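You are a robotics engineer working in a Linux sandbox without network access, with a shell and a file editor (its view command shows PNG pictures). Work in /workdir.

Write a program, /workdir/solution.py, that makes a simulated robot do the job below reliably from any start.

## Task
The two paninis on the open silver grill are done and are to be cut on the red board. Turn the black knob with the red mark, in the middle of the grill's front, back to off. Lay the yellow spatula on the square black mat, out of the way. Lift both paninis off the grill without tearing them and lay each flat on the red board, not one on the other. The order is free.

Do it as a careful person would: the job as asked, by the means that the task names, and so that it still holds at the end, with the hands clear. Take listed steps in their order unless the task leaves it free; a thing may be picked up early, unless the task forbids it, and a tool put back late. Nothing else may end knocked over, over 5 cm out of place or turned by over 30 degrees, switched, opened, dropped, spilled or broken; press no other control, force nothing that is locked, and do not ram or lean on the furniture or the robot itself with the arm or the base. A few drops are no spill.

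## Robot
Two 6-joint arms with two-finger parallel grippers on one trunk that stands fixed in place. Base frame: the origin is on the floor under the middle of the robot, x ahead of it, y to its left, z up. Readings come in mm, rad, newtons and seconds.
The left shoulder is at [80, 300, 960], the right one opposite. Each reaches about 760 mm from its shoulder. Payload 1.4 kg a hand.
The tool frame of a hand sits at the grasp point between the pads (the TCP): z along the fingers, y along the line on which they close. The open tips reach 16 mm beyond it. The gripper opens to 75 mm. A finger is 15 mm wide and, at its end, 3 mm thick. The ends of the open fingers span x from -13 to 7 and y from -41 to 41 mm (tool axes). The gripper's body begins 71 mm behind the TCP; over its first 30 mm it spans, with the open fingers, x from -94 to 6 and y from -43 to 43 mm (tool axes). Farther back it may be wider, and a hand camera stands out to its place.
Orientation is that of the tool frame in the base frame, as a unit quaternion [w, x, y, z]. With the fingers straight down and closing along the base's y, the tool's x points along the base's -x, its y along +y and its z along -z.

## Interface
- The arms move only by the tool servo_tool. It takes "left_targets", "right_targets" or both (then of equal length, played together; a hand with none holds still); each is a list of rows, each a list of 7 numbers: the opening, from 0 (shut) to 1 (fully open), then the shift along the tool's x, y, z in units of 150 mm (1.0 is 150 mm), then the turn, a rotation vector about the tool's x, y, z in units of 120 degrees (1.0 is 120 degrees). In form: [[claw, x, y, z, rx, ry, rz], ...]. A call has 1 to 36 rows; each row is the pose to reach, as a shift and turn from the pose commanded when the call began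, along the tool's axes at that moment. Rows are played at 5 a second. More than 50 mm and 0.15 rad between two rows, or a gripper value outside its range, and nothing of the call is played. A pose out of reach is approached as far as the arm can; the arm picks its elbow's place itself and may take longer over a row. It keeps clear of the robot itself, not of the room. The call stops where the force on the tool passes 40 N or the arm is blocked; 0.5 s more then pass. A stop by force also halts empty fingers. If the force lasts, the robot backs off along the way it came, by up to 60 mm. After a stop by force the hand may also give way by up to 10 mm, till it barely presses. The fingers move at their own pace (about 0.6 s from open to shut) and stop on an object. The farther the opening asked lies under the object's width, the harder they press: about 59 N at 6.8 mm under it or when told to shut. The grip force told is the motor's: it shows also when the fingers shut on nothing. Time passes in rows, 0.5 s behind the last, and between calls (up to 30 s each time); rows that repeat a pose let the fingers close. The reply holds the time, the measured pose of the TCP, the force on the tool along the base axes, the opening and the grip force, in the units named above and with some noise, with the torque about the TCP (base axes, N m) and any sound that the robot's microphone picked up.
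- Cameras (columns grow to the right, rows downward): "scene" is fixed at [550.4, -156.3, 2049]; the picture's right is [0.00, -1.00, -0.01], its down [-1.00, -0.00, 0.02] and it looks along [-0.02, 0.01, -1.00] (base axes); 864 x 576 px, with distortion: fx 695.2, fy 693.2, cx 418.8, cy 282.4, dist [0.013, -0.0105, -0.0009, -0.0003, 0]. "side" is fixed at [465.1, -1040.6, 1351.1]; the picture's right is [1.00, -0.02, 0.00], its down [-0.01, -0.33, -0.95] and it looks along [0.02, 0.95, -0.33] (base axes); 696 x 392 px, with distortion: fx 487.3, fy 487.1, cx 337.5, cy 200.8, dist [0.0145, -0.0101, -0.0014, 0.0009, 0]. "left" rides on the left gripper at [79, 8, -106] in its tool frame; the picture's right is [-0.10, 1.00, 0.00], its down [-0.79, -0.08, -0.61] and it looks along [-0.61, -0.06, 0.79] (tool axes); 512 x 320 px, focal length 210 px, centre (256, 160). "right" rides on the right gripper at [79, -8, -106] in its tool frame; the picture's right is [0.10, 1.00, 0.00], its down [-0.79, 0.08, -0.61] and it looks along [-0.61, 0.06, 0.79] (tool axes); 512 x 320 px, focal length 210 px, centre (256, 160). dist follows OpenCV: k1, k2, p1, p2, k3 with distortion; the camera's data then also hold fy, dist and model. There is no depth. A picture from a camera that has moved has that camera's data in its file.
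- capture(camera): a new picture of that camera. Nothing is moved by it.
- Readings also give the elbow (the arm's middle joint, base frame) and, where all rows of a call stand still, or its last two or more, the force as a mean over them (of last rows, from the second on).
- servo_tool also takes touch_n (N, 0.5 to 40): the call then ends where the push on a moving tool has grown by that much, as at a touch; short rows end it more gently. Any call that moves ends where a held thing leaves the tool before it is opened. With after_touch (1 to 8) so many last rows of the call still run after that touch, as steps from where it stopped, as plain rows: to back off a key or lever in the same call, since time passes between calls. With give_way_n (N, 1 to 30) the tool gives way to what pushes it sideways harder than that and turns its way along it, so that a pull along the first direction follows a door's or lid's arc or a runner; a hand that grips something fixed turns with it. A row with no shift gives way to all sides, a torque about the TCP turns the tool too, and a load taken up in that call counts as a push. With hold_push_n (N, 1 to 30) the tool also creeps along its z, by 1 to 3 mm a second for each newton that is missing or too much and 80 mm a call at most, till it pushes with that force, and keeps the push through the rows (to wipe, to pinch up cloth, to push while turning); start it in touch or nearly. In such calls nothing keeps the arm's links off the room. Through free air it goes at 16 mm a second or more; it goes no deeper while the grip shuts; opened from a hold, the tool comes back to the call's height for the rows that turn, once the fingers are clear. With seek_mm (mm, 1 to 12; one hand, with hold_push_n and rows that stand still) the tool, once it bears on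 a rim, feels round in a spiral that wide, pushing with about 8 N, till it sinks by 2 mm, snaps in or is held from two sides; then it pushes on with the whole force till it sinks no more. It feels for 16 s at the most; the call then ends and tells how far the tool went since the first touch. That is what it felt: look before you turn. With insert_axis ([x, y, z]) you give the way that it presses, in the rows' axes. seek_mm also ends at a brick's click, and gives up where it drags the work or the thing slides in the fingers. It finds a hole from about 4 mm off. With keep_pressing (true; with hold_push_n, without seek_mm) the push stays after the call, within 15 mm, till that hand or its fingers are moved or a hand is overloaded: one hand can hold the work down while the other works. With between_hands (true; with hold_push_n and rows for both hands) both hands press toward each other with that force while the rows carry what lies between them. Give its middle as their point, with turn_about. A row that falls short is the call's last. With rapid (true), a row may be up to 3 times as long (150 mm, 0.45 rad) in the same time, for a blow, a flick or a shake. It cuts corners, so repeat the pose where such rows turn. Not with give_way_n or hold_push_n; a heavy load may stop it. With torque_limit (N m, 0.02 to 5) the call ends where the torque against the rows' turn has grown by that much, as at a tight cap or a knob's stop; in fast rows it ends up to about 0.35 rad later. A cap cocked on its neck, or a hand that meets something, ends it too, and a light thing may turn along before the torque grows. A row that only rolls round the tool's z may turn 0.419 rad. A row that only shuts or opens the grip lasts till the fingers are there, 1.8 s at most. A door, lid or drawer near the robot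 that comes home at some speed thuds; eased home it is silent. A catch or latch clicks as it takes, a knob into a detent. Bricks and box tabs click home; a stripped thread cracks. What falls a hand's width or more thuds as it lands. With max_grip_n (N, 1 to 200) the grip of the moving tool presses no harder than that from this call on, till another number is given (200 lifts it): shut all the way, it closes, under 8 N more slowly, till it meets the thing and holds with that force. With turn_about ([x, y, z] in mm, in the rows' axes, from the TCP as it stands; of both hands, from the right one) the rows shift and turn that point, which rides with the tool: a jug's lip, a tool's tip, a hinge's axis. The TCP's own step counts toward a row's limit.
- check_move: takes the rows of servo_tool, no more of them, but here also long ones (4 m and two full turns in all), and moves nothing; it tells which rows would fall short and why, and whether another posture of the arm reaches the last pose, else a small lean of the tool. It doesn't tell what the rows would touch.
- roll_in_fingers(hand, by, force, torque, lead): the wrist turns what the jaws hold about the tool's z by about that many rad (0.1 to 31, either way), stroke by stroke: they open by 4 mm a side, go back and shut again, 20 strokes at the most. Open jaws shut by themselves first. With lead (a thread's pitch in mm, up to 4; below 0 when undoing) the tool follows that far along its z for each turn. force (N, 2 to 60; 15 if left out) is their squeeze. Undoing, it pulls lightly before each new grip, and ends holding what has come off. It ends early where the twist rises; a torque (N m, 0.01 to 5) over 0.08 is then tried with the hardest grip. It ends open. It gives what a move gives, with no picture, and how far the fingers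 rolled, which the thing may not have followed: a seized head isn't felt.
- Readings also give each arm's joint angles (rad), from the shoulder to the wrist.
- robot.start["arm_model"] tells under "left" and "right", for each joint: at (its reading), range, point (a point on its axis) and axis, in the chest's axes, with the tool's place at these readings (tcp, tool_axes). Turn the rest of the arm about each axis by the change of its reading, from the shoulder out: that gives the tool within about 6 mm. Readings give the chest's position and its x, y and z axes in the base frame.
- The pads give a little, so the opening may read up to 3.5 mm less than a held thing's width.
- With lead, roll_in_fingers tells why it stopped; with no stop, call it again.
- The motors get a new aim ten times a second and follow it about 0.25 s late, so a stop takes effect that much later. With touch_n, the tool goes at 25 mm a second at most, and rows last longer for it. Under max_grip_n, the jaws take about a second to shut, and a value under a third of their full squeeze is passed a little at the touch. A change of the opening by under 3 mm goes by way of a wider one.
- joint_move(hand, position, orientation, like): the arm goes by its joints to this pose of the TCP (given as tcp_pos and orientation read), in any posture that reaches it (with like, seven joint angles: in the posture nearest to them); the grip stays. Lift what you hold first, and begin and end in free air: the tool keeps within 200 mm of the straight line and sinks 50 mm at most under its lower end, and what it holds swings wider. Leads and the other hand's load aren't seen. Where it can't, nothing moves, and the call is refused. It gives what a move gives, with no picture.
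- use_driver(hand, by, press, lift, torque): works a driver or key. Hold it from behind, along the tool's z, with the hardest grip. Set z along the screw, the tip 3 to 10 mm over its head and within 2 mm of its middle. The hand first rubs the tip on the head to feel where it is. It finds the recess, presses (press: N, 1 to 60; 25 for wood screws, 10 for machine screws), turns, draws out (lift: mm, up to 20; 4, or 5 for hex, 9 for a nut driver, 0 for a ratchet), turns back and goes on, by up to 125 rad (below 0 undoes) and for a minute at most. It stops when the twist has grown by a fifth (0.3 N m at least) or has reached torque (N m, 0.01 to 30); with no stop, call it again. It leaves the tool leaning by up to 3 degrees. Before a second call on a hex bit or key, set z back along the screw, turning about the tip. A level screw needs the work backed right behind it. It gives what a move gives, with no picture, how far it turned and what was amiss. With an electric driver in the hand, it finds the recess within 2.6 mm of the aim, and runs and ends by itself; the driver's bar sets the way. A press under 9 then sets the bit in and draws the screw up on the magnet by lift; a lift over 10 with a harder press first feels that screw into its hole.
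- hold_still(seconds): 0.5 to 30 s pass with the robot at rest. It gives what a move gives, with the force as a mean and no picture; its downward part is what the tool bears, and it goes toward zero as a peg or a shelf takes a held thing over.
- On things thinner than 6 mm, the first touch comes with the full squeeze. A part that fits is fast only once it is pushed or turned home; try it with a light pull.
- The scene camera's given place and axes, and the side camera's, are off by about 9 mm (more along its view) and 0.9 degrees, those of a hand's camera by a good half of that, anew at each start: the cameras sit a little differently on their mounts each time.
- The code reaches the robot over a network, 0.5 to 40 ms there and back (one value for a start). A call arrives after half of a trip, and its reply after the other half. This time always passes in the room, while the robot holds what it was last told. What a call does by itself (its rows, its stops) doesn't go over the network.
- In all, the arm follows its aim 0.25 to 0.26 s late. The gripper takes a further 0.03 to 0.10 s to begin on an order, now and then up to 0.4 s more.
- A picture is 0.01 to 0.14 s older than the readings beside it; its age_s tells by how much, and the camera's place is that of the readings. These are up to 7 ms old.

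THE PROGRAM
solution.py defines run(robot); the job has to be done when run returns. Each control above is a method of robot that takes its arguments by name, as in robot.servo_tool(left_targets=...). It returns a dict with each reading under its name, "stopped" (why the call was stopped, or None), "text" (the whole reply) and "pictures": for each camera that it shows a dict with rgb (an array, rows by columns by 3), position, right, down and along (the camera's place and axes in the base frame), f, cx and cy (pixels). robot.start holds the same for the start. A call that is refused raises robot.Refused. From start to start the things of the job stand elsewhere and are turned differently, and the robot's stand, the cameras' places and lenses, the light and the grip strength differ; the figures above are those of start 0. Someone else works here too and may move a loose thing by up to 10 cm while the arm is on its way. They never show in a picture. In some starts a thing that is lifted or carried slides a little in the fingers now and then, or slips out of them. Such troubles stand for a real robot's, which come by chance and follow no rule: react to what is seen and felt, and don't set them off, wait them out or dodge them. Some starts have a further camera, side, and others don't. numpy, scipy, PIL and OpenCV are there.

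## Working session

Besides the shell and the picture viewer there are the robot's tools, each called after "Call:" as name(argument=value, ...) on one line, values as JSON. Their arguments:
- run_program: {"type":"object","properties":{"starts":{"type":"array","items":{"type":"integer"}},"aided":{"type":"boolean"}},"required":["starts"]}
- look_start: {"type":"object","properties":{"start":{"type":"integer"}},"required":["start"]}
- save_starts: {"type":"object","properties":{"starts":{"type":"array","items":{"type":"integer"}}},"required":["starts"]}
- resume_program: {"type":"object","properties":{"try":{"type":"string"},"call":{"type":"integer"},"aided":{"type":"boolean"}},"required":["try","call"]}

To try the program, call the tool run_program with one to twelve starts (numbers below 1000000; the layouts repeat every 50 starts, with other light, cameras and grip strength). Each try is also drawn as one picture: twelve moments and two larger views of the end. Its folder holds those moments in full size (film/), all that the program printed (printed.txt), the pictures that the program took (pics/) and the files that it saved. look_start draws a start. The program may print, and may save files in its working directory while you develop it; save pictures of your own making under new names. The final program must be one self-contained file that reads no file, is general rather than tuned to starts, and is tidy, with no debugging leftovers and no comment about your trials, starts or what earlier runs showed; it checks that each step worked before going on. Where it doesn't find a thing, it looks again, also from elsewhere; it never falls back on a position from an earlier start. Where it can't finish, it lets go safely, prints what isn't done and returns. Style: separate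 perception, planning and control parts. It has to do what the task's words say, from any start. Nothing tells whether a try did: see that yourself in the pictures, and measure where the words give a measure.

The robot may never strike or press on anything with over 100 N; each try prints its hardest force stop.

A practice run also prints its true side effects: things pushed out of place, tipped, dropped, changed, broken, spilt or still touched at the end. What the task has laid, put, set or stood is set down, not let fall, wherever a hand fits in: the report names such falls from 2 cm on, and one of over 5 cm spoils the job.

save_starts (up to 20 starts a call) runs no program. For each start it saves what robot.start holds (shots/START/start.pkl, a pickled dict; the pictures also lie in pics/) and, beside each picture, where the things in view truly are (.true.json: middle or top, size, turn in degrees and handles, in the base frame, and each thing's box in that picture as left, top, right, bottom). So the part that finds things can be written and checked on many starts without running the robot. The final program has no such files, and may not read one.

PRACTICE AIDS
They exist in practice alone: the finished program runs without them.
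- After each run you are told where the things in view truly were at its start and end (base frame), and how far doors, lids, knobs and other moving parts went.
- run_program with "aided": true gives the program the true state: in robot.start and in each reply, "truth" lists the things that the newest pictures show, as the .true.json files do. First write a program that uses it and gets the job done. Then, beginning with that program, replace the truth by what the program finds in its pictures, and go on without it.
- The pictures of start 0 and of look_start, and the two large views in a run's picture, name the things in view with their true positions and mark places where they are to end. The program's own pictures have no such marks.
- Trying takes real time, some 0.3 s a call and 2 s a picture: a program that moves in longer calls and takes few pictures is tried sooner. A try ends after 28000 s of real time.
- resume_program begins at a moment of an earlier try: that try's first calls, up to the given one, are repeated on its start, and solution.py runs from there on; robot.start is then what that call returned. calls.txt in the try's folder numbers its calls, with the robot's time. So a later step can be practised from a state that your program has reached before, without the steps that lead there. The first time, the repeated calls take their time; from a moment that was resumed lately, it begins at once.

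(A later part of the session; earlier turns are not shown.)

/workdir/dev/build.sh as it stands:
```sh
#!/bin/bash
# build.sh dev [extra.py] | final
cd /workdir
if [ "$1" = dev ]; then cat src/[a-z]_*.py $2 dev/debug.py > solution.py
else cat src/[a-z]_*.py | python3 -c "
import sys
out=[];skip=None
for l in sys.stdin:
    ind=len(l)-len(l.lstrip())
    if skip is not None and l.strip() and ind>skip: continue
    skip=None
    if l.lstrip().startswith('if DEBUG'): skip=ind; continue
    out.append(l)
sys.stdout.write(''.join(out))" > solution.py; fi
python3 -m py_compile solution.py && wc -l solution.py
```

```bash
cd /workdir; cat src/d_plan.py
```

```text
# ======================================================================================
# Planning: reach, room and routes
# ======================================================================================

class Kinematics:
    """An arm: a turning base, three joints that bend in one upright plane, and a wrist."""

    JOINTS = [0, 1, 3, 4, 5, 6]

    def __init__(self, start, hand):
        model = start["arm_model"][hand]
        chest = Pose(np.array(start["chest position"]), np.array(start["chest axes"]).T)
        self.rest = np.array(model["at"])[self.JOINTS]
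        self.low, self.high = np.array(model["range"])[self.JOINTS].T
        self.points = chest.apply(model["point"])[self.JOINTS]
        self.axes = unit(np.array(model["axis"])[self.JOINTS]) @ chest.R.T
        tool_axes = rot(rotvec(np.array(model["tool_axes"]).T))
        self.tool = chest @ Pose(np.array(model["tcp"]), tool_axes)
        base, shoulder, elbow, forearm, bend, roll = self.points
        self.base = base
        self.shoulder = np.array([np.linalg.norm((shoulder - base)[:2]), shoulder[2]])
        self.wrist = np.r_[self.tool.local(roll)[:2], self.tool.local(bend)[2]]
        corners = [shoulder, elbow, forearm, self.tool.apply(self.wrist)]
        self.links = np.linalg.norm(np.diff(corners, axis=0), axis=1)
        self.sense = np.sign(self._angles(self.forward(self.rest + 0.01)) - self._angles(self.tool))
        self.zero = self.rest - self.sense * self._angles(self.tool)

    def _angles(self, tool):
        upper, fore, last = self.links
        fingers = tool.R[:, 2]
        x, y, z = tool.apply(self.wrist) - self.base * [1, 1, 0]
        out, side = unit(np.array([[x, y, 0], [-y, x, 0]]))
        pitch = np.pi - np.arctan2(fingers @ out, -fingers[2])
        ahead = np.hypot(x, y) - last * np.sin(pitch) - self.shoulder[0]
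        up = z - last * np.cos(pitch) - self.shoulder[1]
        cosine = (ahead ** 2 + up ** 2 - upper ** 2 - fore ** 2) / (2 * upper * fore)
        bend = np.arccos(np.clip(cosine, -1, 1))
        lean = np.arctan2(ahead, up) - np.arctan2(fore * np.sin(bend), upper + fore * np.cos(bend))
        pin = (out * np.cos(pitch) - UP * np.sin(pitch)) @ tool.R
        return np.array([np.arctan2(y, x), lean, bend, pitch - lean - bend,
                         np.arccos(np.clip(fingers @ side, -1, 1)), np.arctan2(-pin[1], pin[0])])

    def solve(self, tool):
        return self.sense * self._angles(tool) + self.zero

    def forward(self, angles):
        tool = self.tool
        for point, axis, change in reversed(list(zip(self.points, self.axes, angles - self.rest))):
            R = rot(axis * change)
            tool = Pose(point - R @ point, R) @ tool
        return tool

    def reaches(self, tools, spare=0.0):
        """Whether the arm gets to all poses with that many mm to spare before any limit."""
        low, high = self.low + spare / 150, self.high - spare / 150
        low[2] = self.zero[2] + 2 * np.arccos(1 - (spare + 0.5) / self.links[:2].sum())
        return all(np.all((low < angles) & (angles < high)) for angles in map(self.solve, tools))

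    def drawn_in(self, tool, spare):
        """The pose itself or, if that stretches the arm too far, one nearer to the shoulder."""
        inward = unit((self.base - tool.p) * [1, 1, 0])
        poses = (tool.shifted(step * inward) for step in range(0, 90, 3))
        return next((pose for pose in poses if self.reaches([pose], spare)), tool)


def hand_axes(heading, tilt, lean=0.0):
    """Fingers down, tilted toward a heading and leant to its left; they close across it."""
    return (turn(UP, heading) @ turn([1, 0, 0], lean) @ turn([0, -1, 0], tilt)
            @ np.diag([-1.0, 1.0, -1.0]))


def finger_tips(opening):
    """Shapes are spheres in tool axes: x, y, z and radius."""
    return np.array([[x, side * opening / 2, z, 2] for x, _, z in FINGER[1:3] for side in (1, -1)])


def hand_body(hand, opening=MAX_OPENING):
    fingers = np.array([[6, 10, -15, 2], [6, 24, -55, 2], [-58, 24, -62, 2]])
    flanks = np.vstack([fingers + [0, opening / 2, 0, 0], [-94, 43, -71, 2], [0, 38, -100, 6]])
    camera = np.r_[CAMERA + [0, 8 if hand == "left" else -8, 0], 15]
    return np.vstack([flanks, flanks * [1, -1, 1, 1], camera, [40, 0, -106, 8], [-44, 0, -166, 50]])


def rise(tool, shape, obstacles, margin):
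    """How far the tool must go up for its shape to clear the obstacles; negative if it does."""
    points, reach = tool.apply(shape[:, :3]), shape[:, 3] + margin
    lowest = points[:, 2] - reach
    return max(np.where(block.distance(points) < reach, block.top.p[2] - lowest, -np.inf).max()
               for block in obstacles)


def plan_route(kinematics, start, goal, shape, obstacles, margin, first_margin):
    """The joints' straight way between two poses, raised just enough to pass over everything.

    The margin grows from the first one, so that the hand leaves a neighbour without climbing it.
    """
    first, last = kinematics.solve(start), kinematics.solve(goal)
    count = 3 + int(np.abs(last - first).max() / 0.02)
    way = [kinematics.forward(angles) for angles in np.linspace(first, last, count)]
    places = np.array([tool.p for tool in way])
    travelled = np.r_[0, np.cumsum(np.linalg.norm(np.diff(places[:, :2], axis=0), axis=1) + 2)]
    margins = np.minimum(margin, first_margin + 0.3 * travelled)
    rises = [max(rise(tool, shape, obstacles, room), 0) for tool, room in zip(way, margins)]
    heights = (places[:, 2] + rises - 1.2 * np.abs(travelled[:, None] - travelled)).max(axis=1)
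    route = [kinematics.drawn_in(tool.at_height(z), 10) for tool, z in zip(way, heights)]
    raised = [tool for tool, extra in zip(route, heights - places[:, 2]) if extra > 1]
    return route + [goal] if kinematics.reaches(raised, 4) else None


def home_pose(hand):
    """Beside the robot, clear of the counter and of the overhead camera's view of it."""
    side = 1 if hand == "left" else -1
    return Pose(np.array([270.0, side * 500.0, 1060.0]), hand_axes(side * 20, 15))


# Raised poses, rolled so that the hand's camera looks down on each third of the counter.
LOOKOUTS = [(hand, Pose(np.array([x, y, 1190.0]), hand_axes(0, 42) @ turn(UP, roll)))
            for hand, x, y, roll in (("right", 460, -460, 130), ("right", 390, -220, -125),
                                     ("left", 390, 230, 125))]


# ======================================================================================
# Planning: the knob
# ======================================================================================

def knob_view(knob):
    """A tool pose from which the camera looks along the knob's axis."""
    return Pose(knob.apply([-80, 0, 0]), knob.R @ hand_axes(0, 50))


def knob_grasp(knob, angle, standoff=0.0):
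    """The pads on both flanks of the bar, which stands at that angle from off."""
    R = knob.R @ turn([1, 0, 0], angle) @ hand_axes(0, 90 - KNOB_SLANT)
    return Pose(knob.apply([-KNOB_TIP_GAP - standoff, 0, 0]) - R @ [-2, 0, 14], R)


# ======================================================================================
# Planning: the spatula
# ======================================================================================

@dataclass(frozen=True)
class Transfer:
    """Which hand takes the spatula, how it holds it in the spatula's frame, and where it goes."""
    hand: str
    hold: Pose
    goal: Pose
    onto_mat: bool = True


def spatula_holds(limit, face_up):
    """Holds across the neck with the reach that each must have to spare; the least awkward first.

    Unless it is face up, its neck lies on the ground, and the handle is taken instead.
    """
    tilt_costs, spare_costs = {0: 0, 15: 4.5, 30: 9, 45: 40}, {40: 0, 28: 8.4, 16: 16.8, 8: 40}
    options = itertools.product((0, 180), tilt_costs, range(-42, 43, 7), spare_costs)
    rated = [(tilt_costs[tilt] + abs(lean) + spare_costs[spare], (heading, tilt, lean), spare)
             for heading, tilt, lean, spare in options]
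    spot, floor = (SPATULA_NECK, 1) if face_up else (SPATULA_HANDLE, -5)
    holds = []
    for awkwardness, angles, spare in sorted(rated, key=lambda option: option[0]):
        if awkwardness <= limit:
            R = hand_axes(*angles)
            hold = Pose(spot - R @ [-2, 0, 5], R).advanced(6)
            lowest = hold.apply(finger_tips(SPATULA_OPENING)[:, :3])[:, 2].min()
            holds.append((hold.advanced(min(lowest - floor, 0) / -R[2, 2]), spare))
    return holds


def spatula_load(hold):
    """The shape of the held spatula, for planning its route."""
    return np.insert(hold.local(SPATULA_PROFILE[::2] * [1, 0, 0]), 3, 5, axis=1)


def spatula_view(tool):
    return tool.advanced(-45).shifted(25 * UP)


def spatula_margin(spatula, mat):
    """How far the spatula's outline stays inside the mat."""
    return -Block(mat, MAT_SIZE).distance(spatula.apply(SPATULA_OUTLINE)).max()


def mat_places(scene):
    """Along a diagonal, where the whole spatula fits; those clear of the counter's edge first."""
    places = [scene.rested(scene.mat @ Pose.flat(0, 0, 0, corner + skew) @ Pose.flat(-12, 0, 0, 0))
              for skew, corner in itertools.product((0, 8, -8), (45, 135, 225, 315))]
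    return sorted(places, key=lambda place: COUNTER.distance(place.apply(SPATULA_FEET)).max() > 0)


def relay_places(scene):
    """Places between the shoulders where one hand can leave the spatula for the other."""
    def free(place):
        outline = place.apply(SPATULA_OUTLINE)
        touched = place.apply([*SPATULA_FEET, SPATULA_NECK])
        return (COUNTER.distance(outline).max() < -5
                and all(np.abs(block.distance(touched)).min() > 25 for block in scene.surfaces)
                and all(panini.block.distance(outline).min() > 30 for panini in scene.paninis))

    spots = sorted(itertools.product(range(420, 541, 30), range(-60, 121, 30)),
                   key=lambda spot: np.hypot(spot[0] - 480, spot[1] - 20))
    places = (Pose.flat(x, y, 0, yaw) for x, y in spots for yaw in range(0, 360, 20))
    return [scene.rested(place) for place in places if free(place)]


def spatula_transfers(scene, arms, holds, start, goals):
    """Every way in which one of the arms can bring the spatula from a start to a goal."""
    obstacles = replace(scene, spatula=None).obstacles

    def possible(hand, tool, spare):
        way = [spatula_view(tool), tool.shifted(SPATULA_LIFT * UP), tool.advanced(-35), tool]
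        body = hand_body(hand, SPATULA_OPENING)
        return (arms[hand].reaches(way, spare)
                and all(rise(pose, body, obstacles, 4 + spare / 5) < 0 for pose in way))

    for (hold, spare), hand in itertools.product(holds, arms):
        if possible(hand, start @ hold, spare):
            for goal in goals:
                if possible(hand, goal @ hold, spare):
                    yield Transfer(hand, hold, goal)


def plan_spatula(scene, arms, face_up):
    """Straight to the mat if one hand reaches both; else to where the other hand can take over."""
    goals = mat_places(scene)

    def direct(limit):
        holds = spatula_holds(limit, face_up)
        yield from spatula_transfers(scene, arms, holds, scene.spatula, goals)

    def relayed(limit):
        holds = spatula_holds(limit, face_up)
        for transfer in spatula_transfers(scene, arms, holds, scene.spatula, relay_places(scene)):
            other = {hand: arms[hand] for hand in arms if hand != transfer.hand}
            if any(spatula_transfers(scene, other, holds, transfer.goal, goals)):
                yield replace(transfer, onto_mat=False)

    ways = direct(42), relayed(30), relayed(42), direct(70), relayed(70), relayed(125)
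    return next(itertools.chain(*ways), None)


def plan_laying(scene, kinematics, transfer):
    """The tool pose that lays the held spatula down, on the mat as it lies now."""
    goals = [transfer.goal]
    if transfer.onto_mat and spatula_margin(transfer.goal, scene.mat) < 0:
        goals = mat_places(scene) + relay_places(scene)
    for tool in (goal @ transfer.hold for goal in goals):
        if kinematics.reaches([tool.shifted(SPATULA_HOVER * UP)], 5):
            return tool
    return None


# ======================================================================================
# Planning: the paninis
# ======================================================================================

@dataclass(frozen=True)
class Pinch:
    """A hold on one end of a panini, which is wider in the middle than the gripper opens."""
    hand: str
    heading: float          # from the panini's length axis
    tilt: float
    offset: float           # to the left, so that both fingers pass the blunt end

    @property
    def end(self):
        """Where the fingers meet the panini, in its frame."""
        return Pose.flat(0, 0, 0, self.heading).apply([-55, self.offset, 10])

    def tool(self, panini, short):
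        """With the TCP that far short of the middle and the fingertips just off the ground."""
        R = hand_axes(0, self.tilt)
        place = np.array([-short, self.offset, PINCH_TIP_GAP - (R @ FINGER[2])[2]])
        return panini @ Pose.flat(0, 0, 0, self.heading) @ Pose(place, R)

    def view(self, panini):
        """In front of the panini, with the camera no lower than its top."""
        tool = self.tool(panini, 90)
        return tool.shifted(max(25, panini.p[2] + PANINI_THICKNESS - tool.apply(CAMERA)[2]) * UP)

    @property
    def load(self):
        """The shape of the held panini, whose far end droops."""
        tool = self.tool(Pose.flat(0, 0, 0, -self.heading), PINCH_SEAT)
        centres = tool.local([[-45, 0, 18], [5, 24, 0], [5, -24, 0], [50, 0, -16]])
        return np.insert(centres, 3, 20, axis=1)


def lifted(tool):
    """Where a panini is taken from a grasp: up, and a little toward the robot."""
    return tool.shifted(PANINI_LIFT * UP - 15 * unit(tool.R[:, 2] * [1, 1, 0]))


def retreat(tool):
    """The open hand's way off a panini that it has laid down."""
    back = -unit(tool.R[:, 2] * [1, 1, 0])
    return [tool.shifted(15 * UP + 25 * back), tool.shifted(65 * UP + 40 * back)]


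def end_offset(panini, heading):
    """How far the middle of the near end lies to the left, looking along a heading."""
    ahead, left, _ = (resample(panini.outline, 200) @ turn(UP, heading)).T
    end = left[ahead < ahead.min() + 16]
    return float(end.min() + end.max()) / 2


def plan_pinch(scene, arms, panini):
    """The straightest hold with the most reach to spare for which the hand has room."""
    def awkwardness(option):
        skew, tilt, spare = option
        return 0.07 * skew ** 2 + abs(tilt - 46) - 2.5 * spare

    obstacles = scene.without(panini).obstacles
    options = itertools.product(range(-30, 31, 5), range(20, 76, 5), (12, 8, 4))
    for skew, tilt, spare in sorted(options, key=awkwardness):
        for heading, hand in itertools.product((skew, 180 + skew), arms):
            pinch = Pinch(hand, heading, tilt, end_offset(panini, heading))
            grasp, body = pinch.tool(panini.pose, PINCH_PUSH), hand_body(hand)
            way = [pinch.view(panini.pose), pinch.tool(panini.pose, 75), grasp]
            if (arms[hand].reaches(way + [lifted(grasp)], spare)
                    and all(rise(tool, body, obstacles, 2 + 0.6 * spare) < 0 for tool in way)):
                return pinch
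    return None


def panini_margin(panini, scene):
    """How far a panini stays inside the board and away from the other things on it."""
    footprint = panini.footprint
    others = [block for block in scene.without(panini).obstacles if block.top.p[2] > BOARD_Z]
    return min([-Block(scene.board, BOARD_SIZE).distance(footprint).max()]
               + [block.distance(footprint).min() - ELBOW_ROOM for block in others])


def unserved(scene):
    """The paninis that do not yet lie free on the board, nearest first."""
    return sorted((panini for panini in scene.paninis if panini_margin(panini, scene) < -3),
                  key=lambda panini: panini.pose.gap(scene.board)[0])


def plan_serving(scene, kinematics, panini, pinch):
    """The tool pose that lays the held panini on a free part of the board.

    The first takes the far half, so that the second is not carried over it.
    """
    obstacles, board = scene.obstacles, Block(scene.board, BOARD_SIZE)
    first = any(board.distance(other.footprint).min() > 0 for other in scene.paninis)
    wish = scene.board.p + ([65, 20, 0] if first else [-75, -15, 0])

    def cost(place):
        margin = panini_margin(replace(panini, pose=place), scene)
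        awkwardness = np.linalg.norm(place.p - wish) + abs(wrap(place.yaw + pinch.heading + 30))
        return 0.1 * awkwardness - min(margin, 40) if margin > 8 else np.inf

    spots = list(itertools.product(range(-130, 131, 10), range(-70, 71, 10), [0]))[::2]
    places = [Pose.flat(*spot, heading - pinch.heading)
              for spot in scene.board.apply(spots) for heading in range(-90, 91, 15)]
    tilts = sorted(range(25, 61, 5), key=lambda tilt: abs(tilt - pinch.tilt - 1))[:5]
    for price, place in sorted(zip(map(cost, places), places), key=lambda pair: pair[0]):
        if price == np.inf:
            break
        for tool in (replace(pinch, tilt=tilt).tool(place, PINCH_SEAT) for tilt in tilts):
            if (kinematics.reaches([tool, tool.shifted(60 * UP)], 15)
                    and kinematics.reaches(retreat(tool), 8)
                    and rise(tool, hand_body(pinch.hand), obstacles, 12) < 0):
                return tool
    return None


def plan_panini(scene, arms):
    """The next panini to take and the pinch for it, provided that there is a place for it."""
    choices = [arms] + [{hand: arms[hand]} for hand in arms]
    for panini, hands in itertools.product(unserved(scene), choices):
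        pinch = plan_pinch(scene, hands, panini)
        if pinch and plan_serving(scene.without(panini), arms[pinch.hand], panini, pinch):
            return panini, pinch
    return None
```

```bash
cd /workdir; cat src/b_see.py
```

```text
# ======================================================================================
# Perception: pictures, colours and contours
# ======================================================================================

WARM_WHITE = np.array([210.0, 193.0, 166.0])


def ramp(values, low, high):
    return np.clip((values - low) / (high - low), 0, 1).astype(np.float32)


def disc(size):
    return cv2.getStructuringElement(cv2.MORPH_ELLIPSE, (size, size))


def sample(image, pixels):
    pixels = pixels.astype(np.float32)
    return cv2.remap(image, pixels[..., 0], pixels[..., 1], cv2.INTER_LINEAR)


def counter_colour(pixels):
    """The colour of the pale counter among these pixels, which serves as white.

    Too much light clips red first and blue last, so the hue comes from the pixels that are
    not clipped and the brightness from the blue of them all.
    """
    pixels = pixels.reshape(-1, 3).astype(float)
    top = pixels.max(axis=1)
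    pale = (pixels.min(axis=1) > 0.55 * top) & (top > 0.7 * np.percentile(top, 90))
    unclipped = pale & (top < 250) & (top >= np.median(np.where(top < 250, top, 0)))
    hue = np.median(pixels[unclipped], axis=0) if unclipped.sum() > 30 else WARM_WHITE
    lit = pale & (top >= np.median(top))
    return hue * max(np.median(pixels[lit, 2]) / hue[2], 1) if lit.any() else hue


class View:
    """One picture with its camera, and maps from 0 to 1 of the colours that matter."""

    def __init__(self, picture, mount_shift=(0.0, 0.0, 0.0)):
        self.rgb = np.asarray(picture["rgb"])
        axes = np.array([picture["right"], picture["down"], picture["along"]], float).T
        self.pose = Pose(np.asarray(picture["position"], float) + axes @ mount_shift, axes)
        self.focal = np.array([picture["f"], picture.get("fy", picture["f"])], float)
        self.centre = np.array([picture["cx"], picture["cy"]], float)
        self.dist = np.asarray(picture.get("dist", np.zeros(5)), float)
        self.visible = np.ones(self.rgb.shape[:2], np.float32)
        self.light = self.yellowness = self.redness = None

    def balance(self, white):
        """Work out the colours, given what white looks like in this picture.

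        Clipped channels are raised again, so that white stays white and bread stays warm,
        and narrow bleached stripes take the colour of what lies on both sides of them.
        """
        r, g, b = np.moveaxis(self.rgb / white, 2, 0)
        r_clipped, g_clipped, _ = np.moveaxis(ramp(self.rgb.astype(float), 244, 252), 2, 0)
        g = g + g_clipped * np.maximum(b + np.clip(2.2 * (g - b), 0, 0.42 * b) - g, 0)
        r = r + r_clipped * np.maximum(g + np.clip(0.35 * (g - b), 0, 0.1 * g) - r, 0)
        total = r + g + b + 0.15

        def tint(difference):
            share = cv2.GaussianBlur(difference / total, (0, 0), 0.6)
            filled = cv2.morphologyEx(share, cv2.MORPH_CLOSE, disc(13))
            return share + g_clipped * (filled - share)

        self.light = (total / 3 - 0.05).astype(np.float32)
        self.yellowness, self.redness = tint(g - b), tint(r - g)
        return self

    @property
    def dark(self):
        """On a log scale, so that an edge is as strong in shadow as in full light."""
        shade = ramp(np.log(self.light + 0.02), np.log(1.1), np.log(0.25))
        return shade * ramp(self.redness, 0.16, 0.1)

    @property
    def red(self):
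        return ramp(self.redness, 0.08, 0.16) * ramp(self.yellowness, 0.06, 0.03)

    @property
    def yellow(self):
        return ramp(self.yellowness - 0.5 * self.redness, 0.1, 0.17)

    @property
    def crumb(self):
        """The toasted face of a panini, without its browner crust."""
        return (ramp(self.yellowness, 0.04, 0.07) * ramp(self.yellowness, 0.2, 0.15)
                * ramp(self.redness, 0.12, 0.08) * ramp(self.light, 0.25, 0.4))

    @property
    def bread(self):
        """All of a panini: face, crust and filling."""
        return (ramp(self.yellowness + self.redness, 0.05, 0.12) * ramp(self.light, 0.08, 0.2)
                * (1 - self.red * ramp(self.redness, 0.15, 0.2)))

    def project(self, points):
        local = self.pose.local(points)
        x, y = np.moveaxis(local[..., :2] / np.maximum(local[..., 2:], 1.0), -1, 0)
        k1, k2, p1, p2, k3 = self.dist
        r2 = np.minimum(x * x + y * y, 4.0)
        gain = 1 + r2 * (k1 + r2 * (k2 + r2 * k3))
        bent = np.stack([x * gain + 2 * p1 * x * y + p2 * (r2 + 2 * x * x),
                         y * gain + 2 * p2 * x * y + p1 * (r2 + 2 * y * y)], axis=-1)
        return bent * self.focal + self.centre


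class Grid:
    """The working part of the counter as seen from straight above: rows are x, columns y."""

    LOW, HIGH = np.array([200.0, -900.0]), np.array([900.0, 600.0])

    def __init__(self, view, z, step):
        self.step = step
        x, y = np.meshgrid(*map(np.arange, self.LOW, self.HIGH, (step, step)), indexing="ij")
        self.points = np.stack([x, y, np.full_like(x, z)], axis=-1)
        self.pixels = view.project(self.points)

    def warp(self, image):
        return sample(image, self.pixels)

    def place(self, cells):
        """Base x and y of (column, row) cells."""
        return self.LOW + self.step * np.asarray(cells, float)[..., ::-1]


def outward_normals(pixels):
    along = unit(np.roll(pixels, -1, axis=0) - np.roll(pixels, 1, axis=0))
    winding = np.sign(cv2.contourArea(pixels.astype(np.float32), oriented=True))
    return winding * along[:, ::-1] * [1, -1]


def traced(*outlines):
    """Contour of a thin thing: its outlines themselves, with their normals in the picture."""
    def contour(view, pose):
        normals = [outward_normals(view.project(pose.apply(outline))) for outline in outlines]
        return np.vstack(outlines), np.vstack(normals)
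    return contour


def silhouette(solid):
    """Contour of a convex thing, given by points on its surface."""
    def contour(view, pose):
        pixels = view.project(pose.apply(solid))
        hull = cv2.convexHull(pixels.astype(np.float32), returnPoints=False)[:, 0]
        rim = resample(np.column_stack([10 * pixels, solid])[hull], 80)
        return traced(rim[:, 2:])(view, pose)
    return contour


def find_edges(view, image, pixels, normals, reach):
    """Along each normal: offset and strength of the best step down, and whether it is in sight."""
    offsets = np.arange(-reach - 1.5, reach + 1.6, 0.5)
    line = pixels[:, None] + offsets[:, None] * normals[:, None]
    values, clear = sample(image, line), sample(view.visible, line) > 0.9
    steps = (values[:, :-6] - values[:, 6:]) * clear[:, :-6] * clear[:, 6:]
    offsets = offsets[3:-3]
    best = offsets[np.argmax(steps * np.exp(-0.5 * (offsets / reach) ** 2), axis=1)]
    near = np.maximum(steps, 0) ** 2 * (np.abs(offsets - best[:, None]) <= 2) + 1e-9
    strength = np.sqrt(near.max(axis=1))
    return (near * offsets).sum(axis=1) / near.sum(axis=1), strength, clear[:, len(clear[0]) // 2]


def fit_contour(view, image, contour, pose, spread, reaches, start=None):
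    """Move a pose until the thing's contour lies on the edges of a colour map.

    spread holds the expected errors of the pose: shifts in mm, then turns in degrees,
    along the base axes.  reaches tells how many pixels far each round seeks the edges.
    Returns the pose and the share of the visible contour that fits.
    """
    spread = np.array(spread, float) * np.r_[1, 1, 1, np.radians([1, 1, 1])]

    def moved(x):
        return Pose(pose.p + (x * spread)[:3], rot((x * spread)[3:]) @ pose.R)

    start = start or pose
    x = np.r_[start.p - pose.p, rotvec(start.R @ pose.R.T)] / np.where(spread > 0, spread, np.inf)
    for reach in reaches:
        points, normals = contour(view, moved(x))
        pixels = view.project(moved(x).apply(points))
        offsets, strength, seen = find_edges(view, image, pixels, normals, reach)
        nudged = np.array([view.project(moved(x + e).apply(points)) for e in 0.01 * np.eye(6)])
        slopes = ((nudged - pixels) * normals).sum(axis=2).T / 0.01
        trust = ramp(strength, 0.1, 0.5) * 41 / len(points)
        step = np.zeros(6)
        for width in (reach, reach / 2, max(reach / 4, 1.0)):
            misses = offsets - slopes @ step
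            weights = trust / (1 + (misses / width) ** 2) ** 2
            step = np.linalg.solve(slopes.T @ (weights[:, None] * slopes) + np.eye(6),
                                   slopes.T @ (weights * offsets) - x)
        x = x + step
    fits = (strength > 0.2) & (np.abs(misses) < 2.0)
    return moved(x), fits.sum() / max(seen.sum(), 0.4 * len(seen))


def search_contour(view, image, contour, guess, spread, shifts, favoured=lambda pose: False):
    """The best fit from first guesses that are shifted across the view by these lengths."""
    fit = partial(fit_contour, view, image, contour, guess, spread)
    fits = [fit((12, 8, 5, 3), guess.shifted(view.pose.R[:, :2] @ shift))
            for shift in itertools.product(shifts, shifts)]
    best, _ = max(fits, key=lambda result: result[1] + 0.3 * favoured(result[0]))
    return fit((5, 3, 3), best)


# ======================================================================================
# Perception: mapping the counter from above
# ======================================================================================

def overhead_view(picture, advance=0.0):
    """advance: how much farther along its view the camera truly sits."""
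    view = View(picture, (0.0, 0.0, advance))
    return view.balance(counter_colour(Grid(view, COUNTER_Z, 8.0).warp(view.rgb)[15:-12]))


def overhead_advance(view):
    """The camera's error along its view, from the size at which it shows the board."""
    board = find_board(view, height_spread=25.0)
    return 0.0 if board is None else float((board.p[2] - BOARD_Z) / -view.pose.R[2, 2])


def shape_peaks(view, image, outline, z, period, band):
    """The poses at which a shape lying at height z best matches a colour map, with their scores."""
    grid = Grid(view, z + outline[:, 2].mean(), 4.0)
    half = int((np.linalg.norm(outline[:, :2], axis=1).max() + band) / grid.step) + 2
    plan = cv2.copyMakeBorder(grid.warp(image), half, half, half, half, cv2.BORDER_REPLICATE)
    brush = disc(2 * int(band / grid.step) + 1)
    peaks = []
    for yaw in np.arange(-period / 2, period / 2, 3.0):
        shape = np.zeros((2 * half + 1,) * 2, np.uint8)
        corners = (outline @ turn(UP, yaw).T)[:, 1::-1] / grid.step + half
        cv2.fillPoly(shape, [np.round(corners * 16).astype(np.int32)], 1, shift=4)
        inner, outer = shape - cv2.erode(shape, brush), cv2.dilate(shape, brush) - shape
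        template = (inner / inner.sum() - outer / outer.sum()).astype(np.float32)
        _, score, _, cell = cv2.minMaxLoc(cv2.matchTemplate(plan, template, cv2.TM_CCORR))
        peaks.append((score, Pose.flat(*grid.place(cell), z, yaw)))
    return sorted(peaks, key=lambda peak: -peak[0])[:12]


def find_flat(view, image, outlines, z, period, band, height_spread=0.0):
    """Search the counter for a thing that has one of these outlines; its pose, or None.

    It looks the same every period degrees, and stands out over a band that wide on its rim.
    """
    spread = (10, 10, height_spread, 0, 0, 4)
    fits = [(*fit_contour(view, image, traced(outline), pose, spread, (8, 5, 3)), score)
            for outline in outlines
            for score, pose in shape_peaks(view, image, outline, z, period, band)]
    pose, share, score = max(fits, key=lambda fit: fit[1] + fit[2])
    if DEBUG: find_flat.last = (share, score, np.argmax([f[1] + f[2] for f in fits]) // 12)
    return pose if share > 0.5 and score > 0.2 else None


def find_board(view, height_spread=0.0):
    return find_flat(view, view.red, [rectangle(BOARD_SIZE)], BOARD_Z, 180, 28, height_spread)


def find_plate(view):
    return find_flat(view, view.dark, [rectangle(PLATE_SIZE)], PLATE_Z, 180, 24)


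def find_mat(view, plate):
    """The grill's plate is as black and almost as large, so it is blotted out first."""
    dark = view.dark
    if plate:
        blot = view.project(plate.apply(0.8 * rectangle(PLATE_SIZE)))
        cv2.fillPoly(dark, [blot.astype(np.int32)], 0)
    pose = find_flat(view, dark, [rectangle(MAT_SIZE)], MAT_Z, 180, 28)
    return None if plate and pose and pose.gap(plate)[0] < 250 else pose


def find_spatula(view, scene):
    outlines = [lie.apply(SPATULA_OUTLINE) for lie in SPATULA_LIES]
    pose = find_flat(view, view.yellow, outlines, MAT_Z, 360, 12)
    return pose and scene.rested(pose)


def find_paninis(view, scene):
    """Each toasted face of the right size, at the height of a panini on what lies under it."""
    grid = Grid(view, PLATE_Z, 1.5)
    faces = (cv2.GaussianBlur(grid.warp(view.crumb), (0, 0), 1.0) > 0.5).astype(np.uint8)
    faces = cv2.morphologyEx(faces, cv2.MORPH_CLOSE, np.ones((2, 2), np.uint8))
    faces = cv2.morphologyEx(faces, cv2.MORPH_OPEN, disc(21))
    eye, paninis = view.pose.p, []
    for contour in cv2.findContours(faces, cv2.RETR_EXTERNAL, cv2.CHAIN_APPROX_NONE)[0]:
        rays = np.insert(grid.place(contour[:, 0]), 2, PLATE_Z, axis=1) - eye
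        floor = PLATE_Z
        for _ in range(3):
            top = eye + rays * (floor + PANINI_THICKNESS - eye[2]) / rays[:, 2:]
            floor = scene.support(top.mean(axis=0, keepdims=True))[0]
        m = cv2.moments(top[:, :2].astype(np.float32))
        if not 4500 < m["m00"] < 13000:
            continue
        yaw = np.degrees(np.arctan2(2 * m["mu11"], m["mu20"] - m["mu02"])) / 2
        pose = Pose.flat(m["m10"] / m["m00"], m["m01"] / m["m00"], floor, yaw)
        outline = resample(pose.local(top) * [1, 1, 0], 192).reshape(48, 4, 3).mean(axis=1)
        paninis.append(Panini(pose, outline))
    return paninis


def read_scene(scene, view):
    """Add to a scene what it lacks and this view shows steeply enough to tell its place."""
    def steep(pose):
        return pose if pose and unit(view.pose.p - pose.p)[2] > 0.65 else None

    plate = scene.plate or steep(find_plate(view))
    scene = replace(scene, plate=plate, board=scene.board or steep(find_board(view)),
                    mat=scene.mat or steep(find_mat(view, plate)))
    paninis = tuple(panini for panini in find_paninis(view, scene) if steep(panini.pose)
                    and all(panini.pose.gap(known.pose)[0] > 60 for known in scene.paninis))
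    return replace(scene, spatula=scene.spatula or steep(find_spatula(view, scene)),
                   paninis=(scene.paninis + paninis)[:2])


def follow_surfaces(scene, view):
    """The same scene, unless the view shows that the board or the mat has been moved."""
    def moved(old, new):
        return (old and new and old.gap(new)[0] < 200
                and (old.gap(new)[0] > 15 or abs(wrap(new.yaw - old.yaw, 90)) > 6))

    board, mat = find_board(view), find_mat(view, scene.plate)
    if DEBUG: print("   hover", board and (board.p - scene.board.p), mat and (mat.p - scene.mat.p))
    if moved(scene.board, board):
        spin = Pose.flat(0, 0, 0, wrap(board.yaw - scene.board.yaw, 180))
        carried = spin.shifted(board.p - spin.apply(scene.board.p))
        scene = replace(scene, board=board, paninis=tuple(
            replace(panini, pose=carried @ panini.pose) if panini.pose.p[2] < PLATE_Z else panini
            for panini in scene.paninis))
    return replace(scene, mat=mat) if moved(scene.mat, mat) else scene
```

```bash
cd /workdir; cat src/c_hand.py; ls runs | tail -12; cat dev/f.sh
```

```text
# ======================================================================================
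# Perception: measuring with the hand cameras
# ======================================================================================

def finger_rims(opening):
    return [(FINGER + [0, opening / 2, 0]) * [1, side, 1] for side in (1, -1)]


class HandCamera:
    """Takes its white from the counter and its true place from the fingers that it shows."""

    def __init__(self, picture, tool, opening):
        view = View(picture)
        grid = Grid(view, COUNTER_Z, 4.0)
        x, y = np.moveaxis(grid.points[..., :2] - tool.p[:2], -1, 0)
        ahead = (np.abs(x - 150) < 70) & (np.abs(y) < 330)
        self.white = counter_colour(grid.warp(view.rgb)[ahead])
        self.shades, self.mount_shift = [], np.zeros(3)
        self.learn_mount(picture, tool, opening)

    def view(self, picture, tool, opening):
        """The picture, with what the hand itself hides marked as out of sight."""
        self.learn_mount(picture, tool, opening)
        view = View(picture, self.mount_shift).balance(self.white)
        body = np.array(list(itertools.product((6, -94), (-45, 45), (-54, -80))))
        hidden = np.zeros(view.visible.shape, np.uint8)
        for part in (*finger_rims(opening), body):
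            pixels = view.project(tool.apply(part)).astype(np.int32)
            cv2.fillConvexPoly(hidden, cv2.convexHull(pixels), 1)
        view.visible = 1.0 - cv2.dilate(hidden, np.ones((5, 5), np.uint8)).astype(np.float32)
        return view

    def learn_mount(self, picture, tool, opening):
        """In the mean of several pictures the open fingers stay sharp and the rest fades."""
        if opening < MAX_OPENING - 2:
            return
        view = View(picture)
        self.shades.append(-np.log(view.rgb.mean(axis=2, dtype=np.float32) + 8))
        fingers = traced(*[resample(rim, 80) for rim in finger_rims(opening)])
        seen, share = search_contour(view, np.mean(self.shades, axis=0), fingers, tool,
                                     (4, 4, 4, 0.1, 0.1, 0.1), (-6, 0, 6))
        if DEBUG: self.share = share
        if share > 0.3:
            self.mount_shift = (tool.p - seen.p) @ view.pose.R


def knob_pose(plate):
    """Where the middle knob is to be expected on a grill with this plate."""
    axes = np.column_stack([KNOB_AXIS, [0, 1, 0], np.cross(KNOB_AXIS, [0, 1, 0])])
    return plate @ Pose(KNOB_OFFSET, axes)


def panel_patch(view, image, knob, height):
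    """A map as seen on a plane in front of the knob's disc, with the places left and up of it."""
    left, up = np.meshgrid(np.arange(-110, 110, 0.5), np.arange(-70, 70, 0.5))
    pixels = view.project(knob.apply(np.stack([np.full_like(up, -height), left, up], axis=-1)))
    clear = cv2.erode(sample(view.visible, pixels), np.ones((9, 9), np.uint8)) > 0.9
    return sample(image, pixels), clear, left, up


def line_direction(patch, region, left, up, angles):
    """Of these angles, clockwise from up, the one along which a patch has the straightest edges."""
    to_up, to_left = (slope[region] for slope in np.gradient(cv2.GaussianBlur(patch, (0, 0), 1.5)))
    left, up = left[region], up[region]

    def sharpness(angle):
        c, s = np.cos(np.radians(angle)), np.sin(np.radians(angle))
        lines = (10 * (left * c + up * s) + 1500).astype(int)
        sums = np.bincount(lines, to_left * c + to_up * s, 3000)
        return (gaussian_filter1d(sums, 5.0) ** 2).sum()

    return float(max(angles, key=sharpness))


def corrected_range(view, knob):
    """Move the knob along the line of sight until the grill's front shows at its true height."""
    patch, clear, left, up = panel_patch(view, view.light, knob, 0.0)
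    clear &= np.abs(left) < 90
    counts, up = clear.sum(axis=1), up[:, 0]
    slope = np.gradient(gaussian_filter1d((patch * clear).sum(axis=1) / np.maximum(counts, 1), 1.5))
    slope *= minimum_filter1d(counts, 9) > 20
    top = np.argmin(slope * (np.abs(up - 34) < 6))
    bottom = np.argmax(slope * (np.abs(up + 37) < 6))
    scale = PANEL_HEIGHT / max(up[top] - up[bottom], 1.0)
    return knob.shifted((scale - 1) * (knob.p - view.pose.p)) if abs(scale - 1) < 0.09 else knob


def measure_knob(view, guess, shifts=(0,)):
    """The black disc near a guess, preferring one that bears a red mark; or None."""
    bearings = np.linspace(0, 2 * np.pi, 48, endpoint=False)
    rim = traced(KNOB_RADIUS * np.column_stack([0 * bearings, np.sin(bearings), np.cos(bearings)]))
    shade, mark = np.log(view.light + 0.05), ramp(view.redness, 0.12, 0.25)

    def glows(pose):
        patch, _, left, up = panel_patch(view, mark, pose, KNOB_BAR_HEIGHT)
        return patch[np.hypot(left, up) < KNOB_RADIUS].sum() > 20

    pose, share = search_contour(view, ramp(shade, -0.3, -1.9), rim, guess,
                                 (12, 12, 12, 0, 0, 0), shifts, favoured=glows)
    if DEBUG: print(f"   knob share {share:.2f} {pose.p}", end=" ")
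    if share < 0.5:
        return None
    patch, clear, left, up = panel_patch(view, shade, pose, 0.0)
    casing = line_direction(patch, clear & (np.abs(up) > 29), left, up, np.arange(80, 100, 0.5))
    pose = corrected_range(view, pose @ Pose(np.zeros(3), turn([1, 0, 0], casing - 90)))
    patch, clear, left, up = panel_patch(view, shade, pose, 0.7 * KNOB_BAR_HEIGHT)
    angle = line_direction(patch, clear & (np.hypot(left, up) < 14), left, up, range(-45, 135))
    if DEBUG: print(f"{pose.p} casing {casing - 90:.1f} angle {angle:.1f} lit {glows(pose)}")
    return Knob(pose, angle, glows(pose))


def measure_spatula(view, guess):
    """Its level frame, true above all where it is held, and whether it is face up; or None."""
    fits = []
    for rolled, lie in enumerate(SPATULA_LIES):
        pose, share = search_contour(view, view.yellow, traced(lie.apply(SPATULA_OUTLINE)), guess,
                                     (12, 12, 7, 3, 3, 4), (-15, 0, 15))
        spot = lie.apply(SPATULA_HANDLE if rolled else SPATULA_NECK)
        level = Pose.flat(0, 0, 0, pose.yaw)
        level = level.shifted(pose.apply(spot) - level.apply(spot * [1, 0, 1]))
        fits.append((share, level, not rolled))
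    if DEBUG: print("   spatula share", '/'.join(f"{100 * f[0]:.0f}" for f in fits), max(fits, key=lambda f: f[0])[1].p - guess.p)
    share, level, face_up = max(fits, key=lambda fit: fit[0])
    return (level, face_up) if share > 0.55 else None


def measure_panini(view, guess, end):
    """Where it lies, true above all at that end; or None.

    Its picture tells the bearing well, but the range only roughly.
    """
    solid = np.vstack([guess.outline + UP * z for z in (1.0, PANINI_THICKNESS - 1.0)])
    pose, share = search_contour(view, view.bread, silhouette(solid), guess.pose,
                                 (8, 8, 6, 2, 2, 3), (-12, 0, 12))
    shift, sight = pose.apply(end) - guess.pose.apply(end), unit(pose.apply(end) - view.pose.p)
    farther = shift @ sight
    if DEBUG: print(f"   panini share {share:.2f} {shift} farther {farther:.1f} {np.degrees(rotvec(pose.R @ guess.pose.R.T))}")
    if share < 0.6 or abs(farther) > 35:
        return None
    return guess.pose.shifted(shift - 0.6 * farther * sight)
026_start212
026_start213
026_start215
026_start217
033_start106
033_start163
033_start169
033_start187
033_start188
033_start213
033_start238
033_start257
#!/bin/bash
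# f.sh run t0 t1 [width]
grep -v 'hover' /workdir/runs/$1/printed.txt | sed -E 's/ +/ /g; s/stops so far.*//' | awk -v a="$2" -v b="$3" '{t=$1+0; if(t>0) on=(t>=a&&t<=b)} on' | cut -c1-${4:-170}
```

```bash
cd /workdir; dev/f.sh 033_start169 25 70 200; ls runs/033_start169 runs/033_start169/pics | head -60
```

```text
26.6 r travel n6 p[ 271 -499 1055] e[ 1.3 1.3 -4.8] 1.2d F[ 0 1 -2] M[ 0 -4 5] w75.0 g0.1 
28.6 l travel n7 p[ 269 498 1057] e[-0.7 -1.7 -2.8] 1.2d F[ 1 -1 -2] M[5 2 8] w75.0 g0.1 
 pic c05_scene
SCENE G [ 636 -528 1004]1 B [ 538 -187 921]1 M [524 185 916]3 S [ 537 -189 921]90 -383 [('[ 608 -596 1004]-55', -347), ('[ 609 -460 1004]-37', -199)]
34.5 r travel n20 p[ 518 -202 1016] e[-3.1 -1.3 1.4] 0.7d F[-8 -4 -4] M[8 4 5] w75.0 g0.1 
 pic c06_right
 spatula share 94/47/76/28 [16.6 17. 6.5]
36.0 r move n3 p[ 539 -186 990] e[-2.3 -2.5 3.8] 0.4d F[-6 -3 -2] M[-1 -1 -7] w57.4 g0.2 
36.7 r settle n1 p[ 543 -184 986] e[ 1.2 0.3 -0.1] 0.1d F[-10 -4 -4] M[-2 -4 -9] w48.3 g0.0 
38.4 r move n6 p[ 557 -180 958] e[2.5 3.7 4.8] 0.7d F[-1 0 2] M[0 3 1] w48.3 g0.1 
39.1 r settle n1 p[ 555 -182 952] e[ 0.6 1.6 -2. ] 0.4d F[2 2 2] M[ -2 11 -10] w48.3 g0.0 
 pic c07_right
41.3 r shut n2 p[ 554 -183 948] e[-0. 0.6 -5.7] 0.6d F[-1 0 0] M[ 8 -5 -5] w17.3 g31.1 S551,-182,936/-90.0/1 
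43.2 r move n7 p[ 553 -183 1000] e[-1.3 0.5 1.2] 0.2d F[-7 -3 -4] M[-3 -9 0] w17.3 g31.5 S550,-182,988/-90.0/1 
46.0 r travel n11 p[457 -12 972] e[ 1. -2.2 -7.9] 1.5d F[2 3 1] M[-4 0 -3] w17.3 g31.0 S456,-21,959/-62.0/1 
 pic c08_scene
47.1 r settle n1 p[456 -10 982] e[-0.8 0.2 1.8] 0.3d F[2 1 0] M[ 0 1 -7] w17.3 g31.5 S454,-19,967/-61.0/1 
49.0 r move n7 p[457 -9 949] e[ 1.1 1.1 10.7] 1.4d F[5 4 4] M[-6 21 -1] w17.3 g30.7 S457,-19,934/-62.0/2 
50.0 r open n1 p[457 -9 948] e[ 0.8 1.1 10.2] 1.4d F[5 4 3] M[-10 4 -6] w48.3 g0.0 
51.1 r move n3 p[455 -11 998] e[-1.1 -0.9 8.1] 1.4d F[-6 -6 -4] M[ 4 -7 -4] w48.3 g0.0 
56.6 r travel n25 p[ 271 -502 1059] e[ 1.2 -1.9 -1.3] 0.9d F[ 4 -2 3] M[-12 3 2] w75.0 g0.0 
 pic c09_scene
SCENE G [ 636 -528 1004]1 B [ 538 -187 921]1 M [524 185 916]3 S [445 -28 918]118 -205 [('[ 608 -596 1004]-55', -347), ('[ 609 -460 1004]-36', -199)]
62.4 l travel n19 p[ 428 -18 1008] e[-2.4 2.5 1.4] 0.5d F[-2 3 -1] M[ 2 10 -1] w75.0 g0.1 
 pic c10_left
 spatula share 85/68/62/25 [12.2 8.7 -7.4]
63.7 l move n3 p[446 -17 973] e[-1. -1.4 7.2] 0.9d F[-2 2 0] M[5 8 1] w48.1 g0.0 
64.5 l settle n1 p[446 -16 964] e[-0.5 -0.8 -1.8] 0.1d F[-2 2 1] M[-3 3 4] w48.1 g0.0 
66.2 l move n6 p[458 -24 933] e[-4.2 3.8 -3.3] 1.4d F[-7 5 0] M[5 8 2] w48.1 g0.0 
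66.9 l settle n1 p[460 -24 933] e[-1.8 3.5 -3.1] 1.2d F[-5 4 -1] M[7 9 3] w48.1 g0.0 
 pic c11_left
69.1 l shut n2 p[466 -28 936] e[ 3.9 -1.2 -0.1] 0.7d F[-4 3 0] M[ 5 -4 4] w19.2 g25.9 S455,-20,934/-61.0/2 
runs/033_start169:
c01_right.pkl
c02_right.pkl
c03_right.pkl
c04_right.pkl
c05_scene.pkl
c06_right.pkl
c07_right.pkl
c08_scene.pkl
c09_scene.pkl
c10_left.pkl
c11_left.pkl
c12_scene.pkl
c13_scene.pkl
c14_right.pkl
c15_right.pkl
c16_right.pkl
c17_right.pkl
c18_scene.pkl
c19_right.pkl
c20_right.pkl
c21_scene.pkl
c22_right.pkl
c23_right.pkl
c24_right.pkl
c25_right.pkl
c26_scene.pkl
c27_right.pkl
c28_right.pkl
c29_scene.pkl
calls.txt
film
film.png
pics
printed.txt
solution.py
start.pkl

runs/033_start169/pics:
000_left.json
000_left.png
000_right.json
000_right.png
000_scene.json
000_scene.png
000_side.json
000_side.png
002_right.json
002_right.png
006_right.json
006_right.png
010_right.json
010_right.png
019_right.json
019_right.png
023_scene.json
023_scene.png
026_right.json
026_right.png
031_right.json
```

```bash
cd /workdir; dev/f.sh 033_start169 69 90 200; cat dev/debug.py
```

```text
69.1 l shut n2 p[466 -28 936] e[ 3.9 -1.2 -0.1] 0.7d F[-4 3 0] M[ 5 -4 4] w19.2 g25.9 S455,-20,934/-61.0/2 
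71.0 l move n7 p[461 -26 977] e[-1.3 1.6 -4.7] 0.7d F[-1 2 -2] M[-3 -4 -1] w19.2 g26.1 S451,-16,974/-61.0/1 
74.0 l travel n12 p[538 171 960] e[-1.9 -0.9 -8.5] 1.5d F[ 0 0 -2] M[-3 -3 2] w19.2 g31.4 S523,176,958/-41.0/1 
 pic c12_scene
75.0 l settle n1 p[539 171 966] e[-0.7 -0.6 -2.5] 0.5d F[ 2 -1 -2] M[ 0 -3 3] w19.2 g31.1 S524,177,964/-41.0/0 
76.9 l move n7 p[539 171 934] e[-0.4 -0.3 7.3] 0.5d F[ 4 -2 2] M[ 9 12 7] w19.2 g31.2 S525,177,932/-41.0/1 
78.3 l open n1 p[543 172 938] e[ 3.4 1. 10.9] 1.5d F[0 0 1] M[1 1 5] w48.1 g0.0 S522,171,932/-41.0/0 M536,188,913 
79.4 l move n3 p[541 173 977] e[ 1.5 1.4 -2.1] 0.4d F[ 4 -1 -2] M[ -1 -14 3] w48.1 g0.0 S524,173,932/-41.0/0 
83.0 l travel n15 p[ 273 501 1059] e[ 2.9 1.4 -1.1] 0.6d F[5 4 3] M[1 0 5] w75.0 g0.0 
 pic c13_scene
SCENE G [ 636 -528 1004]1 B [ 538 -187 921]1 M [520 179 916]3 S [516 161 916]139 13 [('[ 608 -596 1004]-55', -347), ('[ 609 -460 1004]-36', -199)]
PINCH Pinch(hand='right', heading=0, tilt=45, offset=-1.7457875422750053) [ 609.3 -460. 1004. ] -36.048497640941655
87.4 r travel n11 p[ 535 -409 1045] e[-0.5 -0.7 -5. ] 1.1d F[9 0 4] M[7 8 3] w75.0 g0.0 
 pic c14_right
 panini share 0.82 [ 7.4 5.2 15.9] farther 0.6 [-0.5 -3.5 -0.5]
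88.2 r move n1 p[ 544 -407 1044] e[-3.8 -0.4 3. ] 0.4d F[-7 0 -3] M[ 5 -1 7] w75.0 g0.0 
89.0 r settle n1 p[ 547 -406 1040] e[-0.2 0.2 -1.2] 0.1d F[-2 0 1] M[ 4 10 12] w75.0 g0.1 
 pic c15_right


# ---- development only ----
import pickle, traceback
DEBUG = True
np.set_printoptions(precision=1, suppress=True, linewidth=200)
_seen = set()
def _truth(r):
    global _seen
    out = []
    for t in r.get('truth', []):
        if t['name'] == 'function dial': out.append(f"K{t['now']}")
        if t['name'] == 'panini': out.append('P' + ','.join(str(int(v)) for v in t['centre']))
        if t['name'] in ('table mat', 'plastic board') and 'centre' in t: out.append(t['name'][-3].upper() + ','.join(str(int(v)) for v in t['centre']))
        if 'spatula' in t['name']: out.append('S' + ','.join(str(int(v)) for v in t['centre']) + f"/{t.get('yaw')}/{t.get('tilt')}")
    new = [o for o in out if o not in _seen]; _seen = set(out)
    return ' '.join(new)
def _report(s, n):
    r, h = s.reply, s.hand
    import inspect
    who = [f.function for f in inspect.stack()[2:5]]
    e = s.pose.p - s.target.p
    extra = [x for x in r['text'].split('\n') if not x.startswith(('left_', 'right_', 'time', 'chest', 'stopped')) and 'joints allow' not in x]
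    print(f"{r['time']:.1f} {h[0]} {who[1] if who[0]=='follow' else who[0]} n{n} p{s.pose.p.round().astype(int)} e{e} {s.pose.gap(s.target)[1]:.1f}d F{np.round(r[h+'_force']).astype(int)} M{np.round(np.array(r[h+'_moment'])*100).astype(int)} w{s.width} g{r[h+'_grasp_force']} {_truth(r)} {r['stopped'] or ''} {' | '.join(extra)}")
Arm.report = _report
def _tell(j):
    s = j.scene; f = lambda p: p and f"{p.p.round().astype(int)}{p.yaw:.0f}"
    print("SCENE", "G", f(s.plate), "B", f(s.board), "M", f(s.mat), "S", f(s.spatula), s.spatula and s.mat and round(spatula_margin(s.spatula, s.mat)), [(f(p.pose), s.board and round(panini_margin(p, s))) for p in s.paninis])
Job.tell = _tell
class Recorder:
    def __init__(s, robot): s._r = robot; s._last = robot.start; s._n = 0
    def __getattr__(s, k): return getattr(s._r, k)
    def servo_tool(s, **kw):
        s._last = s._r.servo_tool(**kw); return s._last
    def capture(s, **kw):
        r = s._r.capture(**kw); s._n += 1
        pickle.dump({**r, 'reading': s._last}, open(f"c{s._n:02d}_{kw['camera']}.pkl", 'wb')); print(f"   pic c{s._n:02d}_{kw['camera']}")
        return r
_run = run
def run(robot):
    pickle.dump(robot.start, open('start.pkl', 'wb'))
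    try: _run(Recorder(robot))
    except Exception: print(traceback.format_exc())
    print(' ' * 3000, end='END')
Arm.snap = lambda s: s.robot.capture(camera=s.hand)
```

View /workdir/runs/033_start169/film.png

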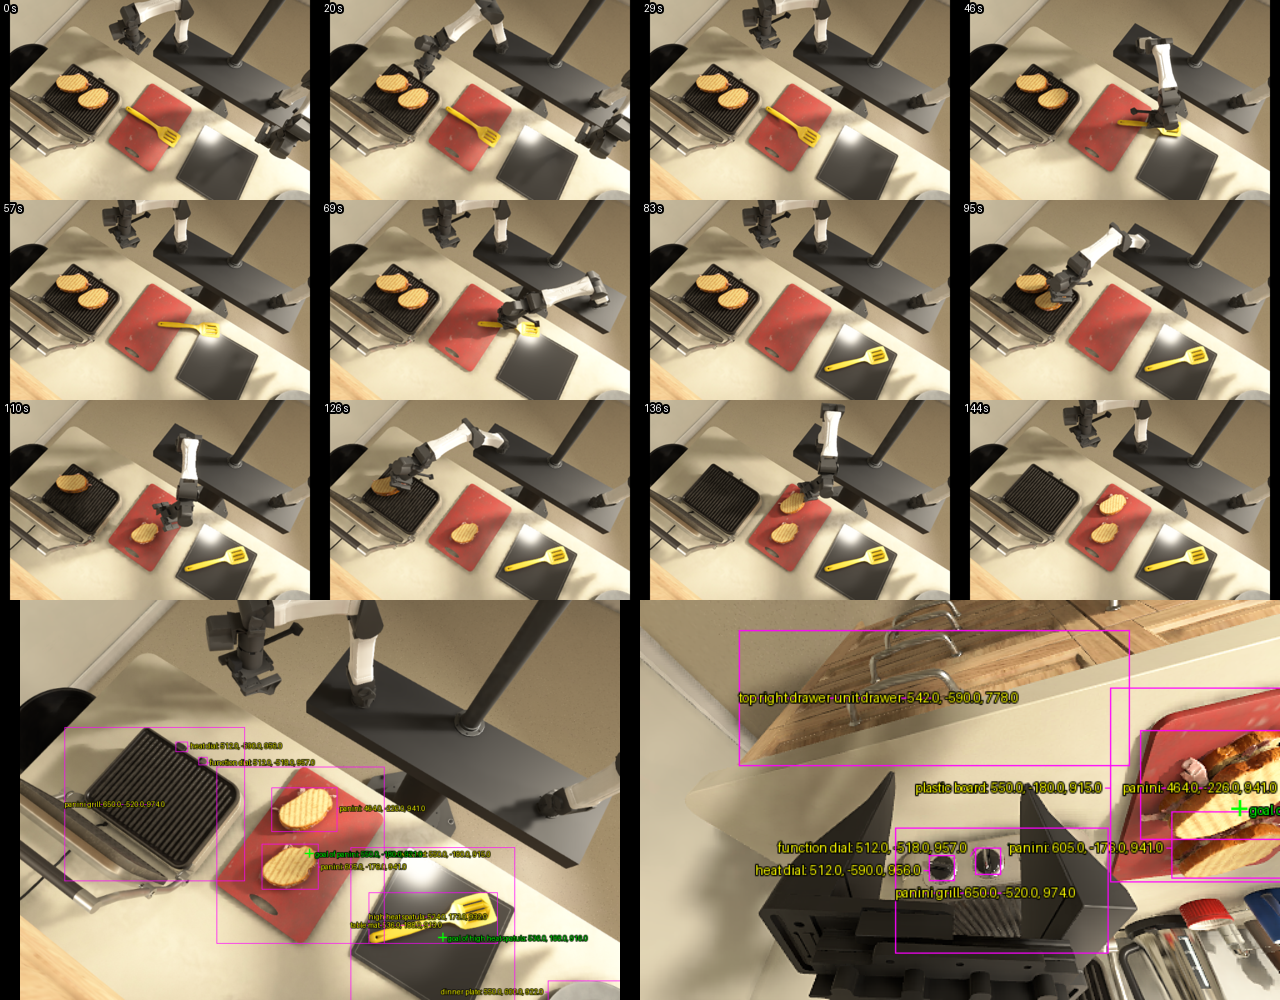

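```bash
cd /workdir; dev/build.sh final; awk 'length>100' solution.py; grep -c DEBUG solution.py; python3 -m pyflakes solution.py 2>&1 | head; cp -r src /tmp/src_034
```

```text
1516 solution.py
0
python3.13: No module named pyflakes
```

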